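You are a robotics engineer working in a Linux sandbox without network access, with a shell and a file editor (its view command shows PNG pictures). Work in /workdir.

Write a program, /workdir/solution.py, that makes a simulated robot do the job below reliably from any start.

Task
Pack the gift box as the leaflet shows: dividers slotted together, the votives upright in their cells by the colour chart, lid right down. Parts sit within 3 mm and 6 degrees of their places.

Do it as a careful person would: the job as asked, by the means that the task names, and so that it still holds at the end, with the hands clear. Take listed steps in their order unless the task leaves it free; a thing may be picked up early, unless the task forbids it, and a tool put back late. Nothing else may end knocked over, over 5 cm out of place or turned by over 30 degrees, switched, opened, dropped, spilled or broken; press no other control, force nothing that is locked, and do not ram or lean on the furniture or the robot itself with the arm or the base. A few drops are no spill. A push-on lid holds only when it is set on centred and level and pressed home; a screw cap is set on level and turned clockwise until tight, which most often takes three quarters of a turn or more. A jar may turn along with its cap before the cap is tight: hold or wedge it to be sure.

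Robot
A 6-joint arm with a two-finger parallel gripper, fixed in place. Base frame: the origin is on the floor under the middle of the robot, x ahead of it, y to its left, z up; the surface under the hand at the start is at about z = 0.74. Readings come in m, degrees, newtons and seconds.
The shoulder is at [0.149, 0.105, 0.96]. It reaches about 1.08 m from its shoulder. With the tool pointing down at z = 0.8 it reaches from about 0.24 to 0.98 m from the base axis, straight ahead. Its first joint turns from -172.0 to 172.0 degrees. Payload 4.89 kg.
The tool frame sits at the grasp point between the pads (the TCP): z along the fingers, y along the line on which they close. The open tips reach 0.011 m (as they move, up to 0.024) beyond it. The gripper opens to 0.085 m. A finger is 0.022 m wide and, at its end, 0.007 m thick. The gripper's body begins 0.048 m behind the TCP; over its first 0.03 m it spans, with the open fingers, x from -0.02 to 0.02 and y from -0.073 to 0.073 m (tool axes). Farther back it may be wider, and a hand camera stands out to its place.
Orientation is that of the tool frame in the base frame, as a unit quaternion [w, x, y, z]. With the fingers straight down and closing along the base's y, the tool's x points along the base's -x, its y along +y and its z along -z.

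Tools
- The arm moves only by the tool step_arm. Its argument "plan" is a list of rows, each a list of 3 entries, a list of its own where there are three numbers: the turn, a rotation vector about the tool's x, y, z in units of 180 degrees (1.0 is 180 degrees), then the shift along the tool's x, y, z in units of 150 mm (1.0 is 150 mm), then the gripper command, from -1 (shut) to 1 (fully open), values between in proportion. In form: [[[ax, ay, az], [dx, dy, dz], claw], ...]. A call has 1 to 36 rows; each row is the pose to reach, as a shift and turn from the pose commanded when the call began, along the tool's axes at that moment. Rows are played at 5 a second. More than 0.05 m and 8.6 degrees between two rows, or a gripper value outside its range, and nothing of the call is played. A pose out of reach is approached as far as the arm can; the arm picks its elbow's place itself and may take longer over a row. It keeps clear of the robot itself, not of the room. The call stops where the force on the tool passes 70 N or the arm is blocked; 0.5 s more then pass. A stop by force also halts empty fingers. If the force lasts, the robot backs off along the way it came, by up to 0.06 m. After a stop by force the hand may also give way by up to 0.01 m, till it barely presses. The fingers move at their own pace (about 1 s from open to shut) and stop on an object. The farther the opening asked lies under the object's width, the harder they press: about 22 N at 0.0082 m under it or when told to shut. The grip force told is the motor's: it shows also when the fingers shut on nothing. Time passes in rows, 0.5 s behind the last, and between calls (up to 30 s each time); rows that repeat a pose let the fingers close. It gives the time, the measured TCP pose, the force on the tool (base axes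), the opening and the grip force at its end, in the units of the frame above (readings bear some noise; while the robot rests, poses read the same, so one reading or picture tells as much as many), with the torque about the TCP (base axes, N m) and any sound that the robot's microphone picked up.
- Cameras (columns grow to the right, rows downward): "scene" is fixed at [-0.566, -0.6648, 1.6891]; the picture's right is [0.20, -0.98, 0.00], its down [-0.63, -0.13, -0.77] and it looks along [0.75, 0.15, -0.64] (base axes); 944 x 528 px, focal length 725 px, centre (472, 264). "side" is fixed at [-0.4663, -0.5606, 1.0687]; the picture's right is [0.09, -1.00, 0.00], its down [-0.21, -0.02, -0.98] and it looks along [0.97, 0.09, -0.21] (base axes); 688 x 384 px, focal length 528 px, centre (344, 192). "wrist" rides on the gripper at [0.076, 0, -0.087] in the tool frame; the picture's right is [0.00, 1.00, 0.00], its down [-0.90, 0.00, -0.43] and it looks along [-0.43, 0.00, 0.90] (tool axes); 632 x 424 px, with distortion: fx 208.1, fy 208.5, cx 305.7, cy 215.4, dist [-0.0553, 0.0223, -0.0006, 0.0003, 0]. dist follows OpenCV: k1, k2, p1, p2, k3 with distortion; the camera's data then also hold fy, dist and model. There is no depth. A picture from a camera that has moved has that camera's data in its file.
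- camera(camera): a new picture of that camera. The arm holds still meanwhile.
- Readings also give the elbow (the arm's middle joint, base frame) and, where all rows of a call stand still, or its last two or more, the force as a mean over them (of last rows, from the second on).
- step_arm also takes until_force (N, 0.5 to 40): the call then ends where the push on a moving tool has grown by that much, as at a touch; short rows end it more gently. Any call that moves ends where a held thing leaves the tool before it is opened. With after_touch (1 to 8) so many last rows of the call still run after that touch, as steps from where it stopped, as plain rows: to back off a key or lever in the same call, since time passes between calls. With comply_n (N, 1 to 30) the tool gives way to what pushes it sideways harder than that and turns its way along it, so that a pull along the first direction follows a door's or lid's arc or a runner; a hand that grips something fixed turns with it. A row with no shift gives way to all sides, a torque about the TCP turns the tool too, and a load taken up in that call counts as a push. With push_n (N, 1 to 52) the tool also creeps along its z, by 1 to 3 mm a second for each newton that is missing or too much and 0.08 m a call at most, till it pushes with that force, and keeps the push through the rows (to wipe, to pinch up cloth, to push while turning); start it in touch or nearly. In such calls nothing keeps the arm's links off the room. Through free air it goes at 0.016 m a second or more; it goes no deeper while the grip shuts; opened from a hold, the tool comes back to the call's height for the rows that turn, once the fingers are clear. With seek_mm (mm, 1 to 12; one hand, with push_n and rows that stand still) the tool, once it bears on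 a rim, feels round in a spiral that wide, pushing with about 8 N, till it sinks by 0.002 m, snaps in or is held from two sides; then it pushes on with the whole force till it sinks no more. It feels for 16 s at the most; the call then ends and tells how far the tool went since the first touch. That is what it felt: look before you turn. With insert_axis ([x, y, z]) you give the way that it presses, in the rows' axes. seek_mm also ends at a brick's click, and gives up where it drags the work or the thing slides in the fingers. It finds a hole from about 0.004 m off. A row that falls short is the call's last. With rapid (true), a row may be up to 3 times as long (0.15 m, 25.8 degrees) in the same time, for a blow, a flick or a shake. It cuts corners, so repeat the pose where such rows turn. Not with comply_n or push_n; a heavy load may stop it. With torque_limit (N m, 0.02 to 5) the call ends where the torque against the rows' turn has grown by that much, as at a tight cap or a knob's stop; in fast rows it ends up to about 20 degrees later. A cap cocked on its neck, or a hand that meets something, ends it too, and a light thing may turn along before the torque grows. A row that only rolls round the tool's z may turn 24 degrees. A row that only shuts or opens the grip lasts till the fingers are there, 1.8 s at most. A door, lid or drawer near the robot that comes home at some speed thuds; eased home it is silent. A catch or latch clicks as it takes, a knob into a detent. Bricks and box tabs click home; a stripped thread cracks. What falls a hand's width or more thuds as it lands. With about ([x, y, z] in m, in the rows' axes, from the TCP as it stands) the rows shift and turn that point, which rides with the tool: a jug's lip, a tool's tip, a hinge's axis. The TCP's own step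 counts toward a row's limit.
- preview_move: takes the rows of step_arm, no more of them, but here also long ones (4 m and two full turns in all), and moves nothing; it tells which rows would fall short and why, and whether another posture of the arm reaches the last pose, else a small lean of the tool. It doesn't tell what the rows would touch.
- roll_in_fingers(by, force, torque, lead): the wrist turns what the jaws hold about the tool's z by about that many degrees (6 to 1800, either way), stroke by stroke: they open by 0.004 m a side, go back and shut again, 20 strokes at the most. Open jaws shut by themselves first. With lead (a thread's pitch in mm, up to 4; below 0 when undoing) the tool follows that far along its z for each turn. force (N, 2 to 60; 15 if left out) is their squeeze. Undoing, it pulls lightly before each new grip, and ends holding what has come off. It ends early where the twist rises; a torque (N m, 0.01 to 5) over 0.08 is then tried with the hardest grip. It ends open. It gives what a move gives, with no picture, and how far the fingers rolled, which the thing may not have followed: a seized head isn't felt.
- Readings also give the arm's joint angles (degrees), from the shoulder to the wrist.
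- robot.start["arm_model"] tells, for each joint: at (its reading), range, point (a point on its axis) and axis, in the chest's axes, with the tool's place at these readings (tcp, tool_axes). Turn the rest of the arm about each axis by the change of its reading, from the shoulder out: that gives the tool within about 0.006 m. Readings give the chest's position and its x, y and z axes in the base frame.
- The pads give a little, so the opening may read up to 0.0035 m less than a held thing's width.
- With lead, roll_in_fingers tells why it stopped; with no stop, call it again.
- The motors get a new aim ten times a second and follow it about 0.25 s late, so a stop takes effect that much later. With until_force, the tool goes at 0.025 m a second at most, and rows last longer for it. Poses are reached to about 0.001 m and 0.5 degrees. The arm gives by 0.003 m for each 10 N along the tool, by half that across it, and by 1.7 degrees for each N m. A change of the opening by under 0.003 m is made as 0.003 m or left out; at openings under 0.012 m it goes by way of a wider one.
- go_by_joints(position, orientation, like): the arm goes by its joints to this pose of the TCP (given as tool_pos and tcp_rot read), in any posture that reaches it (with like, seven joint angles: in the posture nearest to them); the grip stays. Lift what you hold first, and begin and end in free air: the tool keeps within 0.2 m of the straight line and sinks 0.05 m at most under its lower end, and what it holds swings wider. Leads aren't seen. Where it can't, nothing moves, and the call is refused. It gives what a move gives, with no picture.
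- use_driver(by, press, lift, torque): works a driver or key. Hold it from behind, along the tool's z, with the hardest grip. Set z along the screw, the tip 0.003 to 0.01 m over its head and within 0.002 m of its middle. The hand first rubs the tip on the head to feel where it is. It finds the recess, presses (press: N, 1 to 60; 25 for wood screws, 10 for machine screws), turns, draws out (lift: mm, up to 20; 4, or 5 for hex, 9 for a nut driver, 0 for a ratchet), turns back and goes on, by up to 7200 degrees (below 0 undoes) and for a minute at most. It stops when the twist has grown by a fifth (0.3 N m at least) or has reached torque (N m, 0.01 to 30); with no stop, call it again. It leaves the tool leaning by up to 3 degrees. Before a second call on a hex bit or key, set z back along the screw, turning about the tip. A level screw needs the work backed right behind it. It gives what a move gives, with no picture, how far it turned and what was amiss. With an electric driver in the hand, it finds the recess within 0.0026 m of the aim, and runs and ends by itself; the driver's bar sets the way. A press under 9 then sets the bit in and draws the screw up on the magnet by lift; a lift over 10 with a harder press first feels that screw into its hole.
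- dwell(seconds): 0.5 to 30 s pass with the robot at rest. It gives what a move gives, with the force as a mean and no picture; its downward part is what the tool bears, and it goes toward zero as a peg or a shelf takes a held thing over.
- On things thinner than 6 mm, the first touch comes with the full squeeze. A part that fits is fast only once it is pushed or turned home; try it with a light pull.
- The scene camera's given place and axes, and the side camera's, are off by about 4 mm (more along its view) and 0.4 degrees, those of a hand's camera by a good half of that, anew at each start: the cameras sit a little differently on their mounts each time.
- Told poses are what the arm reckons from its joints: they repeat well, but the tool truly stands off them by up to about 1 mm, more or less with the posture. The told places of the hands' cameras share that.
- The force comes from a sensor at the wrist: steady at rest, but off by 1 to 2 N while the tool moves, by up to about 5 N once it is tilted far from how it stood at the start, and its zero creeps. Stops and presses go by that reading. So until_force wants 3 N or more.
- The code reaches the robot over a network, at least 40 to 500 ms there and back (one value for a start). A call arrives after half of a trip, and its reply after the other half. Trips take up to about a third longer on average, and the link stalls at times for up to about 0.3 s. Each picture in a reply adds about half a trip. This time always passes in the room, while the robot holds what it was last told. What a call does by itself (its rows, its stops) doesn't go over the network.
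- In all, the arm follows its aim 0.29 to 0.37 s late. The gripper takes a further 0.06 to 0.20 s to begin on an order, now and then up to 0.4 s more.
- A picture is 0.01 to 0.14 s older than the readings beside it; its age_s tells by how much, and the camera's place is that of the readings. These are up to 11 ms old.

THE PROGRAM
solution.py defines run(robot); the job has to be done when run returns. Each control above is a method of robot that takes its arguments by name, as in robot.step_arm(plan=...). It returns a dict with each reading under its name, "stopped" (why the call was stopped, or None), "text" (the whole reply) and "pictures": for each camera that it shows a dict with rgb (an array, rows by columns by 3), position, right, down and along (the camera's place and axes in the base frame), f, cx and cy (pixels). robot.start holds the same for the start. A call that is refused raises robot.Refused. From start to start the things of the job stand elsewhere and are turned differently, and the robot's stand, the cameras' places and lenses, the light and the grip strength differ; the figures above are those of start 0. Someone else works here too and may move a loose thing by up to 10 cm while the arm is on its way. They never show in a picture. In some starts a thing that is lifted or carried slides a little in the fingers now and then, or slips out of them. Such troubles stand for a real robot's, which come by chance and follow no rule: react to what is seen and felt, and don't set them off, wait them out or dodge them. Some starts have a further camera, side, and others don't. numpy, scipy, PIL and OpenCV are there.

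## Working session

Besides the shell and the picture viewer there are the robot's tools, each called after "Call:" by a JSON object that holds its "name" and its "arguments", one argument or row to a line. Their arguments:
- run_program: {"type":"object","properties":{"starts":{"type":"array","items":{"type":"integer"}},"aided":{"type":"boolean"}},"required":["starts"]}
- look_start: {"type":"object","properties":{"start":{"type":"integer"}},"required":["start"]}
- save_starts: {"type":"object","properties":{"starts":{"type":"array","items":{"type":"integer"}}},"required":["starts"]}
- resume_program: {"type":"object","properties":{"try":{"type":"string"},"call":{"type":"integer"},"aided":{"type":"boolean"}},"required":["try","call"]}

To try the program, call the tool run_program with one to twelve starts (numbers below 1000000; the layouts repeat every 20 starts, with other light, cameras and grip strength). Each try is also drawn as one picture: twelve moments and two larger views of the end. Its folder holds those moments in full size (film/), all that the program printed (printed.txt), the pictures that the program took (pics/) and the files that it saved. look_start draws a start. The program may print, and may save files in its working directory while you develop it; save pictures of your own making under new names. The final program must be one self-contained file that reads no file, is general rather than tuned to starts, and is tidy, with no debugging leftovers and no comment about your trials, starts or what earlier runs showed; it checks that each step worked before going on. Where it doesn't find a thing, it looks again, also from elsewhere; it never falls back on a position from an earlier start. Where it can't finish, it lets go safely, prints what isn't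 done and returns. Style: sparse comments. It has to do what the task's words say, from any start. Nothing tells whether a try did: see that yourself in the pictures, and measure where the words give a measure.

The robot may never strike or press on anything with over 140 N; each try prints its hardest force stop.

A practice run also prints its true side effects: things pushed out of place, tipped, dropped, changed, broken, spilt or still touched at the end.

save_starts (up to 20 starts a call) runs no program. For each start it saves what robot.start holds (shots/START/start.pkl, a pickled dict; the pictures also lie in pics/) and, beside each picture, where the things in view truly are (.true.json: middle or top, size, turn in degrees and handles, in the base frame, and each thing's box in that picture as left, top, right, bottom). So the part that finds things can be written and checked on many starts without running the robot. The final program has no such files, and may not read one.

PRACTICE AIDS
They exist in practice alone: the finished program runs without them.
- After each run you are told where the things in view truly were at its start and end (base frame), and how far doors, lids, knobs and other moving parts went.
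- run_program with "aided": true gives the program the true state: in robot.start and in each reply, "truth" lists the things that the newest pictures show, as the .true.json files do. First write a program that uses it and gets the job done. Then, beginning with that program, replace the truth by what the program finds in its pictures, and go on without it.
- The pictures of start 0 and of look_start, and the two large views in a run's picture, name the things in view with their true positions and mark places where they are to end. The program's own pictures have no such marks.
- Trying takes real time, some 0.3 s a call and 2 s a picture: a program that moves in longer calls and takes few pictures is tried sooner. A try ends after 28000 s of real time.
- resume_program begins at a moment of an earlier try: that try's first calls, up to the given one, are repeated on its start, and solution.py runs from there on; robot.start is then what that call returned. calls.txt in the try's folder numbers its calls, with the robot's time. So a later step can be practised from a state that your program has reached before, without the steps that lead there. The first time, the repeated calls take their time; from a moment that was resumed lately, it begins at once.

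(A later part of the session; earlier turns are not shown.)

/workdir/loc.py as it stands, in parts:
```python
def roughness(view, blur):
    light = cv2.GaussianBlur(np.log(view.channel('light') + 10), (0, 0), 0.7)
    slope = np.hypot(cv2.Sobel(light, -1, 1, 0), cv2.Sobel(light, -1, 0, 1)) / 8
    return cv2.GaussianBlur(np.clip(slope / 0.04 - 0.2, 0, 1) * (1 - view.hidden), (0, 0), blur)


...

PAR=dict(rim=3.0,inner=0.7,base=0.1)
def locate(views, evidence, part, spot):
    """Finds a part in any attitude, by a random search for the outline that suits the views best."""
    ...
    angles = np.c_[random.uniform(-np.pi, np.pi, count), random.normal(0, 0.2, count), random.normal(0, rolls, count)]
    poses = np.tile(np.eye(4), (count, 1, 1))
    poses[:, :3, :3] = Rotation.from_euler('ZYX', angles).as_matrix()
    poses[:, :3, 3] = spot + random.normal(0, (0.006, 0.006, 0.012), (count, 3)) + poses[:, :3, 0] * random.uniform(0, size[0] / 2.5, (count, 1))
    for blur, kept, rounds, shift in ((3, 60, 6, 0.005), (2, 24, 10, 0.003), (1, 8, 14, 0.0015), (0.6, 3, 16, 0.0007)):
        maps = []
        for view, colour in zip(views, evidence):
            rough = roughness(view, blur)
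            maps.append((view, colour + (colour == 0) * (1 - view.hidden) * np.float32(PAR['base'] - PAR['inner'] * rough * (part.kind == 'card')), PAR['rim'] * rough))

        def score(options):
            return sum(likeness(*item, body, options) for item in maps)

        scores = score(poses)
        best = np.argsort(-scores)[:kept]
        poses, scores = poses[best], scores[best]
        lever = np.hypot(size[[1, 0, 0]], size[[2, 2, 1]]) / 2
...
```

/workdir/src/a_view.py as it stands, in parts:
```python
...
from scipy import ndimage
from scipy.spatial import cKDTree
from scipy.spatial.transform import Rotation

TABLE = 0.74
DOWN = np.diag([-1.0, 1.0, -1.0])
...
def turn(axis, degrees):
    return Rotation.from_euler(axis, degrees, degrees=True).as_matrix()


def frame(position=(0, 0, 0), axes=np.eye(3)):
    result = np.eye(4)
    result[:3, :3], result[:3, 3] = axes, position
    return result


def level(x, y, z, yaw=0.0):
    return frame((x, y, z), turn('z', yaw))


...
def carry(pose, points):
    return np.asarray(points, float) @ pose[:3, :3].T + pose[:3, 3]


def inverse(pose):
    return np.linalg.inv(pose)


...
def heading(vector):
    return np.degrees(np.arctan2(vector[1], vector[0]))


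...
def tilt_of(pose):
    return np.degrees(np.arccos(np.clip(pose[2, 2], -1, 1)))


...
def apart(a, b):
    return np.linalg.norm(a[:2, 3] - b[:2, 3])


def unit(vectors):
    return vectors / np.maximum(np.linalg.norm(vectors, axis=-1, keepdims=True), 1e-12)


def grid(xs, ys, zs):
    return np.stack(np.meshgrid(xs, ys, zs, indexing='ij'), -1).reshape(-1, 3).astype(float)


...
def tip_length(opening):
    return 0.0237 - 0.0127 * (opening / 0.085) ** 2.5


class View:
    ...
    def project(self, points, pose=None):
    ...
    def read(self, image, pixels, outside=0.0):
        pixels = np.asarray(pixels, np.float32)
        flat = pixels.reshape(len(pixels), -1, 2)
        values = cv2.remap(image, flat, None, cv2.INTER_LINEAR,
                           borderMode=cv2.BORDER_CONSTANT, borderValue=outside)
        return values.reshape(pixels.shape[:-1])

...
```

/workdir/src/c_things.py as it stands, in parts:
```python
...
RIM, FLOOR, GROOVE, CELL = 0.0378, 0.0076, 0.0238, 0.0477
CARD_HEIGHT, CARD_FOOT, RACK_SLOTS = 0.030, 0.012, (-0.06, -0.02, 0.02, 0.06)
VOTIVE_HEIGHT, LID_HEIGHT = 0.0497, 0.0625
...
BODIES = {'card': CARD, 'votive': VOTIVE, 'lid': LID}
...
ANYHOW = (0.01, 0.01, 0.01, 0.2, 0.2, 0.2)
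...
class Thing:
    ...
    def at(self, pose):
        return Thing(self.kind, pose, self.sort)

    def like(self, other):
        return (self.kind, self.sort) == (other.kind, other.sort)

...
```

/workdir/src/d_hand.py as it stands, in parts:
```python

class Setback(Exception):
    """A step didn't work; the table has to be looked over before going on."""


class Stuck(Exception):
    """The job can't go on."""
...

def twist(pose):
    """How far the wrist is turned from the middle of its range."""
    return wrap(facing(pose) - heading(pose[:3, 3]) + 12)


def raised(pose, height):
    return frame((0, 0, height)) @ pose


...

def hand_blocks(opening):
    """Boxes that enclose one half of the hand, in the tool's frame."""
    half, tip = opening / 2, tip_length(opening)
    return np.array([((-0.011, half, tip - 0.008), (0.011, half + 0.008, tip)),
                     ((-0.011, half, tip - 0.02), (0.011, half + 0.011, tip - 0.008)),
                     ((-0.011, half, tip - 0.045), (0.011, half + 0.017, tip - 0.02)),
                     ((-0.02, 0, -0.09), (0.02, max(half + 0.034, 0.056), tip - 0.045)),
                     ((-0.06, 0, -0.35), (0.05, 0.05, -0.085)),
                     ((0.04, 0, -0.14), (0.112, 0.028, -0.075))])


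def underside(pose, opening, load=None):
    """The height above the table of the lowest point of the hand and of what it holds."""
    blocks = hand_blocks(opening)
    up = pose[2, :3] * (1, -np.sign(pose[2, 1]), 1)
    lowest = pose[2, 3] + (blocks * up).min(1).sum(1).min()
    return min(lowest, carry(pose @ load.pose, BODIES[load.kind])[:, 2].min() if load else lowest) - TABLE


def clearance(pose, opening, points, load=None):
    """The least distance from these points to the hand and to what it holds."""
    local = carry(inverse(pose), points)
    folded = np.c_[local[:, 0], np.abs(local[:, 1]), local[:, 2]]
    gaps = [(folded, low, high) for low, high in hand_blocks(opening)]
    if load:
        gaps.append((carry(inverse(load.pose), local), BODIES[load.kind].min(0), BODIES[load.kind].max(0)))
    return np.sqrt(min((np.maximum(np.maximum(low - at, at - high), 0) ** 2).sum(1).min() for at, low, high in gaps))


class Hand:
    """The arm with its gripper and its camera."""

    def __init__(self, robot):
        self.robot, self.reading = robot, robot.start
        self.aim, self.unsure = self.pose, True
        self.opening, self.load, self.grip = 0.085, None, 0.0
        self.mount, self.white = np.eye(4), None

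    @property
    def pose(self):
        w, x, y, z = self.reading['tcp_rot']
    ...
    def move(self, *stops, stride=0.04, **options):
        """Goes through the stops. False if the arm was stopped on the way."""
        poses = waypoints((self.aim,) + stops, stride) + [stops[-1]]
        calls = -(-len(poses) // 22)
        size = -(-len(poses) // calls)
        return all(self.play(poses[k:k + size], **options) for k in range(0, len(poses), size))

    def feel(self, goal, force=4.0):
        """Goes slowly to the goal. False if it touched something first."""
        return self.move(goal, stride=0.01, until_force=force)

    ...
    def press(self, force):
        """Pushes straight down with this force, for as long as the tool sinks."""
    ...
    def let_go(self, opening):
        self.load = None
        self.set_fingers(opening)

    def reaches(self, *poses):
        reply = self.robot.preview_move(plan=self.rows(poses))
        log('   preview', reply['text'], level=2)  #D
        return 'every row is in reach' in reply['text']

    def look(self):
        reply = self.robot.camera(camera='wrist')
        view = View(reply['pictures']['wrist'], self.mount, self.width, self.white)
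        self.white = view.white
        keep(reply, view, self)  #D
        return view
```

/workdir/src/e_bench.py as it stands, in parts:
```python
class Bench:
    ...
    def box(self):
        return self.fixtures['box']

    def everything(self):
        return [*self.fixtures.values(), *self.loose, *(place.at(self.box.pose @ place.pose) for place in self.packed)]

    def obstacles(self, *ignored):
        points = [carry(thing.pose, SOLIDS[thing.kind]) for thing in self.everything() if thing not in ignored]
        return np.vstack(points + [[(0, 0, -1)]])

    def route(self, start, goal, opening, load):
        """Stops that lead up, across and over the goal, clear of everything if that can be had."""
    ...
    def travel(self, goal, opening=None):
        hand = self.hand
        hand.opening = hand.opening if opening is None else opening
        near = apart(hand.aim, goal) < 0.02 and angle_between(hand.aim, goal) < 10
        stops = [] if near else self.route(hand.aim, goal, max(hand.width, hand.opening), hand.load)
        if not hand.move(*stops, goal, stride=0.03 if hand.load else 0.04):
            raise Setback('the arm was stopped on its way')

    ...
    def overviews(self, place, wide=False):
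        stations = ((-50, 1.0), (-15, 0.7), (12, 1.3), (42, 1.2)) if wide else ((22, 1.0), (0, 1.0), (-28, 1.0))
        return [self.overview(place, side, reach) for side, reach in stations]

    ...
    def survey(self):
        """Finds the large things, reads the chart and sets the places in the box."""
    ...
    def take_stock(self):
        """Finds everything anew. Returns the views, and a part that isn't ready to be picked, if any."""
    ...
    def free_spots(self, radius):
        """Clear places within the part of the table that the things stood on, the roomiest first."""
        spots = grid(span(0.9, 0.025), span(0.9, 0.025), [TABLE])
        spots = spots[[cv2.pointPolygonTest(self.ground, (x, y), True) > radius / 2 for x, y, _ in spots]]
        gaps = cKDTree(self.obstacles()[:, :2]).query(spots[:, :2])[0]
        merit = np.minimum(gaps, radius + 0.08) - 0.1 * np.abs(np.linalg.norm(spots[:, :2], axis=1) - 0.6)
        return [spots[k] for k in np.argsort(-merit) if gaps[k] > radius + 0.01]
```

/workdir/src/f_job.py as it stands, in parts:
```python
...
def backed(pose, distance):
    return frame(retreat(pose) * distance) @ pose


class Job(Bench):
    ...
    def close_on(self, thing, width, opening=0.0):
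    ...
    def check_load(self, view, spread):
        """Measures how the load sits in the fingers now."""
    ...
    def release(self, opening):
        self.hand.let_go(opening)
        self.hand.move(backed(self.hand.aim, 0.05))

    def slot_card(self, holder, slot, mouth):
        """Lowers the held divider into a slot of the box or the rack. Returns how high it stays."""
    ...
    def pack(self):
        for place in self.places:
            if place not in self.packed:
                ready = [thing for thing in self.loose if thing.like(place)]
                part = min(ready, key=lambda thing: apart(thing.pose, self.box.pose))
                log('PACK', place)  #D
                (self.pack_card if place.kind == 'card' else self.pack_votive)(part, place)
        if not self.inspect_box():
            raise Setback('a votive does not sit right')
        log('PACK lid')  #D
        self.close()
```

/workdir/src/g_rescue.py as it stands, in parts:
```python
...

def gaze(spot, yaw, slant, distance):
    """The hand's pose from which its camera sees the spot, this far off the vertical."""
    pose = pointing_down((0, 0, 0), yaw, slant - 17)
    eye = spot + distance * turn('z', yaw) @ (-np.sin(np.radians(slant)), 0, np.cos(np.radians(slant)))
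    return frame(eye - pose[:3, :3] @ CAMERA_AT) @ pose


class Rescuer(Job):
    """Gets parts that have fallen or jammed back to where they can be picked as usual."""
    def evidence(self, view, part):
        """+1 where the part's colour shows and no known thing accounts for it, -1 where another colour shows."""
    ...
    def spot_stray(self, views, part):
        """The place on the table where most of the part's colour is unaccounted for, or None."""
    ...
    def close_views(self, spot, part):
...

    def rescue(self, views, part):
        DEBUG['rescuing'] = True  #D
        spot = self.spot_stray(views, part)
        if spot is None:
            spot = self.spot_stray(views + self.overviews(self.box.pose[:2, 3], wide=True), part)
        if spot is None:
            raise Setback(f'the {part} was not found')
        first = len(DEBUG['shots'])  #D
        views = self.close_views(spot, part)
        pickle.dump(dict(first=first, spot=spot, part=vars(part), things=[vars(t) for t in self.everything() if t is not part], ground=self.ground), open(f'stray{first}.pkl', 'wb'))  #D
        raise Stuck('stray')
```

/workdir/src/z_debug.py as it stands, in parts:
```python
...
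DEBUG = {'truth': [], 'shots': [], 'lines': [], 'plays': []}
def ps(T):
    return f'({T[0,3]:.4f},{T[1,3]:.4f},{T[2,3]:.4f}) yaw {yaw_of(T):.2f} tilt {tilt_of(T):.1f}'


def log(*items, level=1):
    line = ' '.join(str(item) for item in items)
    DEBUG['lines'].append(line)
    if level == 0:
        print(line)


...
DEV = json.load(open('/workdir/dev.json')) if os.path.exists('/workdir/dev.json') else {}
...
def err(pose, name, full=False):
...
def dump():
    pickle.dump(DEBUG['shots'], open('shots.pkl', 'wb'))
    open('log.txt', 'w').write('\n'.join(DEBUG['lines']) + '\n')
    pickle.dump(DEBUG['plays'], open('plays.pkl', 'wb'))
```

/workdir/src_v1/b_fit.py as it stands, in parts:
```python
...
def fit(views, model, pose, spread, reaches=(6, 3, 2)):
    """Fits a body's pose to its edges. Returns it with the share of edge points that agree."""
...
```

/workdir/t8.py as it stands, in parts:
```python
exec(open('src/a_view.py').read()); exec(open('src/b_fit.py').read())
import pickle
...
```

```bash
cd /workdir && python3 - <<'EOF'
p='src/d_hand.py'; s=open(p).read()
a=s.index("def hand_blocks("); b=s.index("class Hand:")
s=s[:a]+'''def hand_blocks(opening):
    """Boxes that enclose one half of the hand, in the tool's frame."""
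    half, tip = opening / 2, tip_length(opening)
    return np.array([((-0.011, half, tip - 0.008), (0.011, half + 0.008, tip)),
                     ((-0.011, half, tip - 0.033), (0.011, half + 0.013, tip - 0.008)),
                     ((-0.014, half, tip - 0.045), (0.014, half + 0.02, tip - 0.033)),
                     ((-0.02, 0, -0.09), (0.02, half + 0.034, tip - 0.045)),
                     ((-0.02, 0, -0.09), (0.02, 0.066, -0.052)),
                     ((-0.06, 0, -0.28), (0.05, 0.05, -0.085)),
                     ((0.04, 0, -0.14), (0.112, 0.028, -0.075))])


def wrist_balls(pose):
    """The middles of balls that enclose the arm's wrist joints."""
    last = carry(pose, (0, 0, -0.242))
    left = turn('z', heading(last) + 75)[:, 0]
    middle = last - 0.1 * unit(np.cross(pose[:3, 2], left))
    return np.array([last, middle, middle - 0.06 * left, middle - 0.127 * left])


def underside(pose, opening, load=None):
    """The height above the table of the lowest point of the hand and of what it holds."""
    up = pose[2, :3] * (1, -np.sign(pose[2, 1]), 1)
    lows = [pose[2, 3] + (hand_blocks(opening) * up).min(1).sum(1).min(), wrist_balls(pose)[:, 2].min() - WRIST_RADIUS]
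    if load:
        lows.append(carry(pose @ load.pose, BODIES[load.kind])[:, 2].min())
    return min(lows) - TABLE


def clearance(pose, opening, points, load=None):
    """The least distance from these points to the wrist, the hand and what it holds."""
    local = carry(inverse(pose), points)
    folded = np.c_[local[:, 0], np.abs(local[:, 1]), local[:, 2]]
    gaps = [(folded, low, high) for low, high in hand_blocks(opening)]
    if load:
        gaps.append((carry(inverse(load.pose), local), BODIES[load.kind].min(0), BODIES[load.kind].max(0)))
    hand = min((np.maximum(np.maximum(low - at, at - high), 0) ** 2).sum(1).min() for at, low, high in gaps)
    return min(np.sqrt(hand), cdist(wrist_balls(pose), points).min() - WRIST_RADIUS)


'''+s[b:]
s=s.replace("\n\nclass Setback(","\n\nWRIST_RADIUS = 0.055\n\n\nclass Setback(",1)
open(p,'w').write(s)
p='src/a_view.py'; s=open(p).read()
s=s.replace("from scipy.spatial import cKDTree\n","from scipy.spatial.distance import cdist\n")
open(p,'w').write(s)
p='src/e_bench.py'; s=open(p).read()
s=s.replace("gaps = cKDTree(self.obstacles()[:, :2]).query(spots[:, :2])[0]","gaps = cdist(spots[:, :2], self.obstacles()[:, :2]).min(1)")
open(p,'w').write(s)
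p='src/f_job.py'; s=open(p).read()
s=s.replace('''                ready = [thing for thing in self.loose if thing.like(place)]
                part = min(ready, key=lambda thing: apart(thing.pose, self.box.pose))
''','''                near = np.eye(4) if place.kind == 'card' else self.box.pose
                part = min((thing for thing in self.loose if thing.like(place)), key=lambda thing: apart(thing.pose, near))
''')
open(p,'w').write(s)

loc=open('loc.py').read()
loc=loc.replace("PAR=dict(rim=3.0,inner=0.7,base=0.1)\n","\n").replace("PAR['base']","0.1").replace("PAR['inner']","0.7").replace("PAR['rim']","3")
p='src/g_rescue.py'; s=open(p).read()
a=s.index("def gaze(")
s=s[:a]+loc+'''

def right_way_up(views, part, pose):
    """Of the two ends or edges that a stray part could stand on, picks the one it should."""
    if part.kind == 'lid':
        return fit(views, lid_edges, pose, ANYHOW)[0]
    height = BODIES[part.kind][:, 2].max()
    options = [pose, pose @ frame((0, 0, height), turn('x', 180))]
    if part.kind == 'votive':
        fits = [fit(views, part.edges, option, (0.01, 0.01, 0.01, 0.2, 0.2, 0), (4, 2, 1)) for option in options]
        log('  ends', [round(share, 2) for _, share in fits])  #D
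        return max(fits, key=lambda item: item[1])[0]
    slots = grid([-GROOVE, GROOVE], [0], np.linspace(0.019, 0.026, 4))
    slots = np.vstack([slots + (x, 0, 0) for x in (-0.002, 0, 0.002)])
    marks = [sum(view.read(roughness(view, 0.6), view.project(carry(option, slots))).mean()
                 * abs(unit(view.pose[:3, 3] - pose[:3, 3]) @ pose[:3, 1]) for view in views) for option in options]
    log('  slots', np.round(marks, 2))  #D
    return options[np.argmax(marks) if part.sort == 'up' else np.argmin(marks)]


class Grip:
    """A way to hold a part. Poses are the hand's in the part's frame: as it closes, and once the part has settled."""

    def __init__(self, pose, opening, width, merit, roll=0, light=False):
        self.settled, self.opening, self.width, self.light = pose, opening, width, light
        tips = frame((0, 0, tip_length(width) - 0.004))
        self.pose = pose @ tips @ frame(axes=turn('x', roll)) @ inverse(tips)
        self.merit = merit - abs(roll) / 30


def tips_at(point, axes, beyond, width):
    return frame(np.array(point) + axes[:, 2] * (beyond - tip_length(width)), axes)


def grips(kind):
    both = [DOWN, DOWN @ turn('z', 180)]
    if kind == 'lid':
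        return [Grip(tips_at((0, 0, LID_HEIGHT + 0.011), turn('z', yaw) @ DOWN @ turn('y', -lean), 0.008 - lean / 6000, 0.025),
                     0.05, 0.0255, -lean / 30) for yaw in range(0, 360, 15) for lean in (0, 15, 30)]
    if kind == 'votive':
        merits = {0: 3, 15: 2.8, 30: 2.6, 40: 2.4, 50: 2, 70: 0, 90: 0, 110: 0}
        return [Grip(tips_at((0, 0, 0.04 if slant < 60 else 0.027), turn('z', yaw) @ turn('y', slant) @ axes, 0.008, 0.038),
                     opening, 0.0385, merit - (opening < 0.05) / 2)
                for slant, merit in merits.items() for yaw in range(0, 360, 15) for axes in both for opening in (0.058, 0.047)]
    found = []
    for x in (0, -0.02, 0.02, -0.04, 0.04):
        for axes in both:
            for flip, merit in ((np.eye(4), 4), (frame((0, 0, CARD_HEIGHT), turn('x', 180)), 0)):
                found += [Grip(flip @ tips_at((x, 0, CARD_HEIGHT), turn('y', pitch) @ axes, depth, 0), opening, 0.0027,
                               merit - abs(x) * 15 - abs(pitch) / 40 + depth * 50 + opening * 20, roll)
                          for pitch in (0, -20, 20) for roll in (0, -15, 15, -28, 28)
                          for depth in (0.009, 0.017) for opening in (0.014, 0.024)]
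            found += [Grip(tips_at((x, 0, CARD_HEIGHT / 2), turn('x', side) @ axes, depth, 0.03), opening, CARD_HEIGHT,
                           1.5 - abs(x) * 15 + depth * 100 + opening * 20, roll, light=True)
                      for side in (90, -90) for roll in (0, -12, 12) for depth in (0.0012, 0.005) for opening in (0.037, 0.046)]
    return found


'''+s[a:]
a=s.index("    def rescue(")
s=s[:a]+'''    def choose(self, options, opening_of, points, load=None):
        """Of (merit, pose, extra) options, the best one with room for the hand that the arm can reach."""
        hand, ranked = self.hand, []
        options = [(merit - lean_of(pose) / 40 - max(0, abs(twist(pose)) - 60) / 60, pose, extra)
                   for merit, pose, extra in options if lean_of(pose) < 60 and abs(twist(pose)) < 135]
        for merit, pose, extra in sorted(options, key=lambda option: -option[0]):
            if len(ranked) >= 12 and merit < sorted(item[0] for item in ranked)[-12]:
                break
            opening = opening_of(extra)
            if underside(pose, opening) > -0.002 * (lean_of(pose) < 13):
                room = min(clearance(backed(pose, back), opening, points, load) for back in (0, 0.012, 0.025, 0.05))
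                if room > 0.0015:
                    ranked.append((merit + 200 * (min(room, 0.008) - 0.008), pose, extra))
        for merit, pose, extra in sorted(ranked, key=lambda option: -option[0])[:12]:
            hover = backed(pose, 0.05)
            log('  option', round(merit, 2), ps(pose), round(twist(pose)), round(clearance(pose, opening_of(extra), points, load), 4), round(underside(pose, opening_of(extra)), 4))  #D
            if hand.reaches(*self.route(hand.aim, hover, opening_of(extra), hand.load), hover, pose):
                return pose, extra
        return None, None

    def rescue(self, views, part):
        DEBUG['rescuing'] = True  #D
        hand = self.hand
        spot = self.spot_stray(views, part)
        if spot is None:
            spot = self.spot_stray(views + self.overviews(self.box.pose[:2, 3], wide=True), part)
        if spot is None:
            raise Setback(f'the {part} was not found')
        first = len(DEBUG['shots'])  #D
        views = self.close_views(spot, part)
        pickle.dump(dict(first=first, spot=spot, part=vars(part), things=[vars(t) for t in self.everything() if t is not part], ground=self.ground), open(f'stray{first}.pkl', 'wb'))  #D
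        pose, scores = locate(views, [self.evidence(view, part) for view in views], part, spot)
        stray = part.at(right_way_up(views, part, pose))
        log('STRAY', stray, ps(stray.pose), np.round(scores), err(stray.pose, stray.kind), level=0)  #D
        self.fixtures.pop(part.kind, None)
        points = self.obstacles()
        self.loose.append(stray)
        options = [(grip.merit, stray.pose @ grip.pose, grip) for grip in grips(stray.kind)]
        grasp, grip = self.choose(options, lambda grip: grip.opening, points)
        if grip is None:
            raise Setback(f'there is no room to take hold of the {stray}')
        log('GRIP', 'light' if grip.light else '', round(grip.merit, 2), grip.opening, np.round(grip.pose[:3, 3], 3), 'lean', round(lean_of(grasp)), level=0)  #D
        self.travel(backed(grasp, 0.05), grip.opening)
        hand.look()  #D
        hand.move(backed(grasp, 0.025))
        if not hand.feel(grasp, 3.5):
            short = hand.pose[2, 3] - grasp[2, 3]
            log('  short', round(short * 1e3, 1))  #D
            if short > 0.005:
                hand.move(backed(hand.aim, 0.04))
                raise Setback('the fingers touched something')
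        hand.look()  #D
        self.close_on(stray, grip.width, grip.width - DEV.get('squeeze', 0.002) if grip.light else 0.0)
        hand.load.pose = inverse(grip.settled)
        hand.move(backed(hand.aim, 0.05), stride=0.012)
        hand.look()  #D
        self.set_down()
        DEBUG['rescuing'] = False  #D

    def set_down(self):
        """Puts what the hand holds where it can be picked as usual, or at least more easily."""
        hand, load = self.hand, self.hand.load
        hand.move(backed(hand.aim, max(0.0, 0.08 - underside(hand.aim, hand.width, load))), stride=0.015)
        upright = load.pose[:3, :3].T
        if load.kind == 'card' and hand.grip > 0.015:
            self.lean_on_rack()
        elif load.kind == 'card' and upright[2, 2] < 0:
            self.into_rack()
        elif load.kind == 'card':
            self.onto_table([DOWN @ turn('x', roll) for roll in (45, -45)])
        else:
            self.onto_table([upright, DOWN])

    def into_rack(self):
        rack = self.fixtures['rack']
        slots = [level(0, y, CARD_FOOT) for y in RACK_SLOTS]
        free = [slot for slot in slots if all(apart(rack.pose @ slot, thing.pose) > 0.02 for thing in self.loose)]
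        self.slot_card(rack, max(free, key=lambda slot: apart(rack.pose @ slot, np.eye(4))), 0.01)
        self.release(0.016)

    def onto_table(self, attitudes):
        hand, load = self.hand, self.hand.load
        body, options = BODIES[load.kind], []
        for rank, axes in enumerate(attitudes):
            for yaw in range(0, 360, 30):
                pose = frame(axes=turn('z', yaw) @ axes)
                corners = carry(pose @ load.pose, body)
                foot = np.append(corners[:, :2].mean(0), corners[:, 2].min())
                options += [(-3 * rank - 0.02 * k, frame(spot - foot) @ pose, None)
                            for k, spot in enumerate(self.free_spots(np.linalg.norm(body[:, :2], axis=1).max())[:24:2])]
        opening = hand.grip + 0.014
        goal, _ = self.choose(options, lambda _: opening, self.obstacles(), load)
        if goal is None:
            raise Stuck(f'there is no room to put down the {load}')
        self.travel(raised(goal, 0.04))
        hand.feel(raised(goal, -0.008), 3.5)
        log('  down', np.round((hand.pose - goal)[:3, 3] * 1e3, 1), hand.reading['contact_force'], ps(goal))  #D
        hand.look()  #D
        if load.kind == 'lid':
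            hand.press(6)
            self.fixtures['lid'] = load.at(goal @ load.pose)
        self.release(opening)
        hand.look()  #D

    def lean_on_rack(self):
        """Props a divider that is held by its edges against an end of the rack, so that its faces can be gripped."""
        hand, rack = self.hand, self.fixtures['rack']
        self.check_load(hand.look(), (0.004, 0.004, 0, 0.1, 0.05, 0))
        options = []
        for end in (0, 180):
            for face in (0, 180):
                foot = rack.pose @ level(0, 0, 0, end) @ frame((0, 0.08 + DEV.get('gap', 0.013), 0.01), turn('x', 34) @ turn('z', face))
                options.append((0, foot @ inverse(hand.load.pose), None))
        goal, _ = self.choose(options, lambda _: 0.034, self.obstacles(rack))
        if goal is None:
            raise Stuck('there is no room to stand the divider up')
        self.travel(backed(goal, 0.05))
        hand.look()  #D
        hand.feel(goal, 3.5)
        log('  leaned', np.round((hand.pose - goal)[:3, 3] * 1e3, 1), hand.reading['contact_force'], ps(goal))  #D
        hand.look()  #D
        hand.let_go(0.034)
        hand.look()  #D
        hand.move(backed(hand.aim, 0.012), stride=0.002)
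        hand.move(backed(hand.aim, 0.04))
        hand.look()  #D
'''
open(p,'w').write(s)
p='src/d_hand.py'; s=open(p).read()
s=s.replace("def twist(pose):","def lean_of(pose):\n    return 180 - tilt_of(pose)\n\n\ndef twist(pose):")
open(p,'w').write(s)
EOF
cat > src/h_run.py <<'EOF'


def run(robot):
    job = Rescuer(robot)
    try:
        for _ in range(7):
            try:
                if job.hand.load:
                    job.set_down()
                if not job.places:
                    job.survey()
                views, stray = job.take_stock()
                if stray:
                    job.rescue(views, stray)
                else:
                    if DEV.get('stop') and not DEV['drop']:  #D
                        raise Stuck('all is ready again')  #D
                    job.pack()
                    break
            except Setback as reason:
                log('SETBACK', reason, job.hand.reading['t'], level=0)  #D
    except Stuck as reason:
        print('Not done:', reason)
    finally:  #D
        dump()  #D
EOF
echo '{"drop": [["card", 1, 0.1, 0.6]], "stop": true}' > dev.json; python3 build.py
```

```text
1563 lines
```

Call:
{"name": "run_program", "arguments": {
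  "starts": [22,25,27],
  "aided": true
}}

```text
start 22: the program ran to its end; ended at 237 s after 132 calls; force stops 0; side effects: none; picture: runs/013_start22/film.png
truly, at the start (base frame, m): gift box middle [0.518, -0.307, 0.76], turned -137.0 degrees; card divider middle [0.643, -0.144, 0.767], turned -147.0 degrees; card divider middle [0.665, -0.177, 0.767], turned -147.0 degrees; card divider middle [0.687, -0.211, 0.767], turned -147.0 degrees; card divider middle [0.709, -0.244, 0.767], turned -147.0 degrees; votive middle [0.398, -0.21, 0.768], turned 24.0 degrees; votive middle [0.399, -0.438, 0.768], turned 43.0 degrees; votive middle [0.472, -0.499, 0.768], turned 42.0 degrees; votive middle [0.331, -0.317, 0.768], turned -162.0 degrees; votive middle [0.308, -0.483, 0.768], turned 38.0 degrees; votive middle [0.352, -0.55, 0.768], turned -42.0 degrees; votive middle [0.189, -0.421, 0.768], turned -96.0 degrees; votive middle [0.258, -0.588, 0.768], turned -155.0 degrees; votive middle [0.378, -0.621, 0.768], turned 123.0 degrees; gift lid middle [0.856, -0.055, 0.782], turned -86.0 degrees; divider rack middle [0.676, -0.194, 0.751], turned -147.0 degrees
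truly, at the end (base frame, m): gift box middle [0.518, -0.307, 0.76], turned -137.0 degrees; card divider middle [0.629, -0.165, 0.777], turned -146.0 degrees; card divider middle [0.665, -0.177, 0.767], turned -147.0 degrees; card divider middle [0.687, -0.21, 0.767], turned -147.0 degrees; card divider middle [0.709, -0.244, 0.767], turned -147.0 degrees; votive middle [0.398, -0.21, 0.768], turned 24.0 degrees; votive middle [0.399, -0.438, 0.768], turned 43.0 degrees; votive middle [0.472, -0.499, 0.768], turned 42.0 degrees; votive middle [0.331, -0.317, 0.768], turned -162.0 degrees; votive middle [0.308, -0.483, 0.768], turned 38.0 degrees; votive middle [0.352, -0.55, 0.768], turned -42.0 degrees; votive middle [0.189, -0.421, 0.768], turned -96.0 degrees; votive middle [0.258, -0.588, 0.768], turned -155.0 degrees; votive middle [0.378, -0.621, 0.768], turned 123.0 degrees; gift lid middle [0.856, -0.055, 0.782], turned -86.0 degrees
DROPPED divider (slots up) 0.18 57.9
SETBACK the divider (slots up) slipped out of the fingers 59.1
SETBACK the divider (slots up) was not found 88.9
SETBACK the divider (slots up) was not found 118.4
SETBACK the divider (slots up) was not found 148.2
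SETBACK the divider (slots up) was not found 177.7
SETBACK the divider (slots up) was not found 207.3
SETBACK the divider (slots up) was not found 237.1

start 25: the program ran to its end; ended at 246 s after 132 calls; force stops 0; side effects: none; picture: runs/013_start25/film.png
truly, at the start (base frame, m): gift box middle [0.461, -0.317, 0.76], turned 30.0 degrees; card divider middle [0.506, -0.051, 0.767], turned -142.0 degrees; card divider middle [0.531, -0.083, 0.767], turned -142.0 degrees; card divider middle [0.556, -0.114, 0.767], turned -142.0 degrees; card divider middle [0.58, -0.146, 0.767], turned -142.0 degrees; votive middle [0.207, -0.359, 0.768], turned 46.0 degrees; votive middle [0.32, -0.456, 0.768], turned 55.0 degrees; votive middle [0.421, -0.492, 0.768], turned -92.0 degrees; votive middle [0.154, -0.433, 0.768], turned 54.0 degrees; votive middle [0.271, -0.341, 0.768], turned 42.0 degrees; votive middle [0.386, -0.558, 0.768], turned 76.0 degrees; votive middle [0.081, -0.567, 0.768], turned -12.0 degrees; votive middle [0.182, -0.551, 0.768], turned 172.0 degrees; votive middle [0.258, -0.655, 0.768], turned -86.0 degrees; gift lid middle [0.815, -0.091, 0.782], turned -140.0 degrees; colour chart middle [0.35, -0.711, 0.809], turned -124.0 degrees
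truly, at the end (base frame, m): gift box middle [0.461, -0.317, 0.76], turned 30.0 degrees; card divider middle [0.489, -0.143, 0.774], turned -145.0 degrees; card divider middle [0.531, -0.083, 0.767], turned -142.0 degrees; card divider middle [0.556, -0.114, 0.767], turned -142.0 degrees; card divider middle [0.58, -0.146, 0.767], turned -142.0 degrees; votive middle [0.207, -0.359, 0.768], turned 46.0 degrees; votive middle [0.32, -0.456, 0.768], turned 55.0 degrees; votive middle [0.421, -0.492, 0.768], turned -92.0 degrees; votive middle [0.154, -0.433, 0.768], turned 54.0 degrees; votive middle [0.271, -0.341, 0.768], turned 42.0 degrees; votive middle [0.386, -0.558, 0.768], turned 76.0 degrees; votive middle [0.081, -0.567, 0.768], turned -12.0 degrees; votive middle [0.182, -0.551, 0.768], turned 172.0 degrees; votive middle [0.258, -0.655, 0.768], turned -86.0 degrees; gift lid middle [0.815, -0.091, 0.782], turned -140.0 degrees; divider rack middle [0.543, -0.098, 0.751], turned -142.0 degrees
DROPPED divider (slots up) 0.3 61.3
SETBACK the divider (slots up) slipped out of the fingers 62.9
SETBACK the divider (slots up) was not found 93.3
SETBACK the divider (slots up) was not found 124.0
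SETBACK the divider (slots up) was not found 154.6
SETBACK the divider (slots up) was not found 184.6
SETBACK the divider (slots up) was not found 214.7
SETBACK the divider (slots up) was not found 245.2

start 27: the program ran to its end; ended at 115 s after 65 calls; force stops 0; side effects: gift divider is still touched; picture: runs/013_start27/film.png
truly, at the start (base frame, m): gift box middle [0.587, -0.408, 0.76], turned -133.0 degrees; card divider middle [0.692, -0.235, 0.767], turned -147.0 degrees; card divider middle [0.714, -0.268, 0.767], turned -147.0 degrees; card divider middle [0.736, -0.302, 0.767], turned -147.0 degrees; card divider middle [0.758, -0.335, 0.767], turned -147.0 degrees; votive middle [0.424, -0.36, 0.768], turned -87.0 degrees; votive middle [0.408, -0.458, 0.768], turned -26.0 degrees; votive middle [0.536, -0.546, 0.768], turned -55.0 degrees; votive middle [0.308, -0.507, 0.768], turned -31.0 degrees; votive middle [0.403, -0.574, 0.768], turned 115.0 degrees; votive middle [0.486, -0.63, 0.768], turned -161.0 degrees; votive middle [0.233, -0.68, 0.768], turned 128.0 degrees; votive middle [0.342, -0.661, 0.768], turned -176.0 degrees; votive middle [0.403, -0.73, 0.768], turned 132.0 degrees; gift lid middle [0.96, -0.189, 0.782], turned -132.0 degrees
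truly, at the end (base frame, m): gift box middle [0.587, -0.408, 0.76], turned -133.0 degrees; card divider middle [0.669, -0.306, 0.833], turned 135.0 degrees; card divider middle [0.714, -0.268, 0.767], turned -147.0 degrees; card divider middle [0.737, -0.303, 0.767], turned -146.0 degrees; card divider middle [0.764, -0.331, 0.767], turned -147.0 degrees; votive middle [0.424, -0.36, 0.768], turned -87.0 degrees; votive middle [0.408, -0.458, 0.768], turned -26.0 degrees; votive middle [0.536, -0.546, 0.768], turned -55.0 degrees; votive middle [0.308, -0.507, 0.768], turned -31.0 degrees; votive middle [0.403, -0.574, 0.768], turned 115.0 degrees; votive middle [0.486, -0.63, 0.768], turned -161.0 degrees; votive middle [0.233, -0.68, 0.768], turned 128.0 degrees; votive middle [0.342, -0.661, 0.768], turned -176.0 degrees; votive middle [0.403, -0.73, 0.768], turned 132.0 degrees; gift lid middle [0.96, -0.189, 0.782], turned -132.0 degrees; divider rack middle [0.725, -0.285, 0.751], turned -147.0 degrees
DROPPED divider (slots up) 0.46 64.2
SETBACK the divider (slots up) slipped out of the fingers 65.8
STRAY divider (slots up) (0.6472,-0.3278,0.7663) yaw -45.44 tilt 155.0 [4915. 4905. 4878.] #22 [truth-est [0.2 0.3 0.3] yaw -0.6 tilt 148]
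GRIP  0.13 0.014 [-0.04  -0.    -0.015] lean 25
Not done: there is no room to put down the divider (slots up)
```

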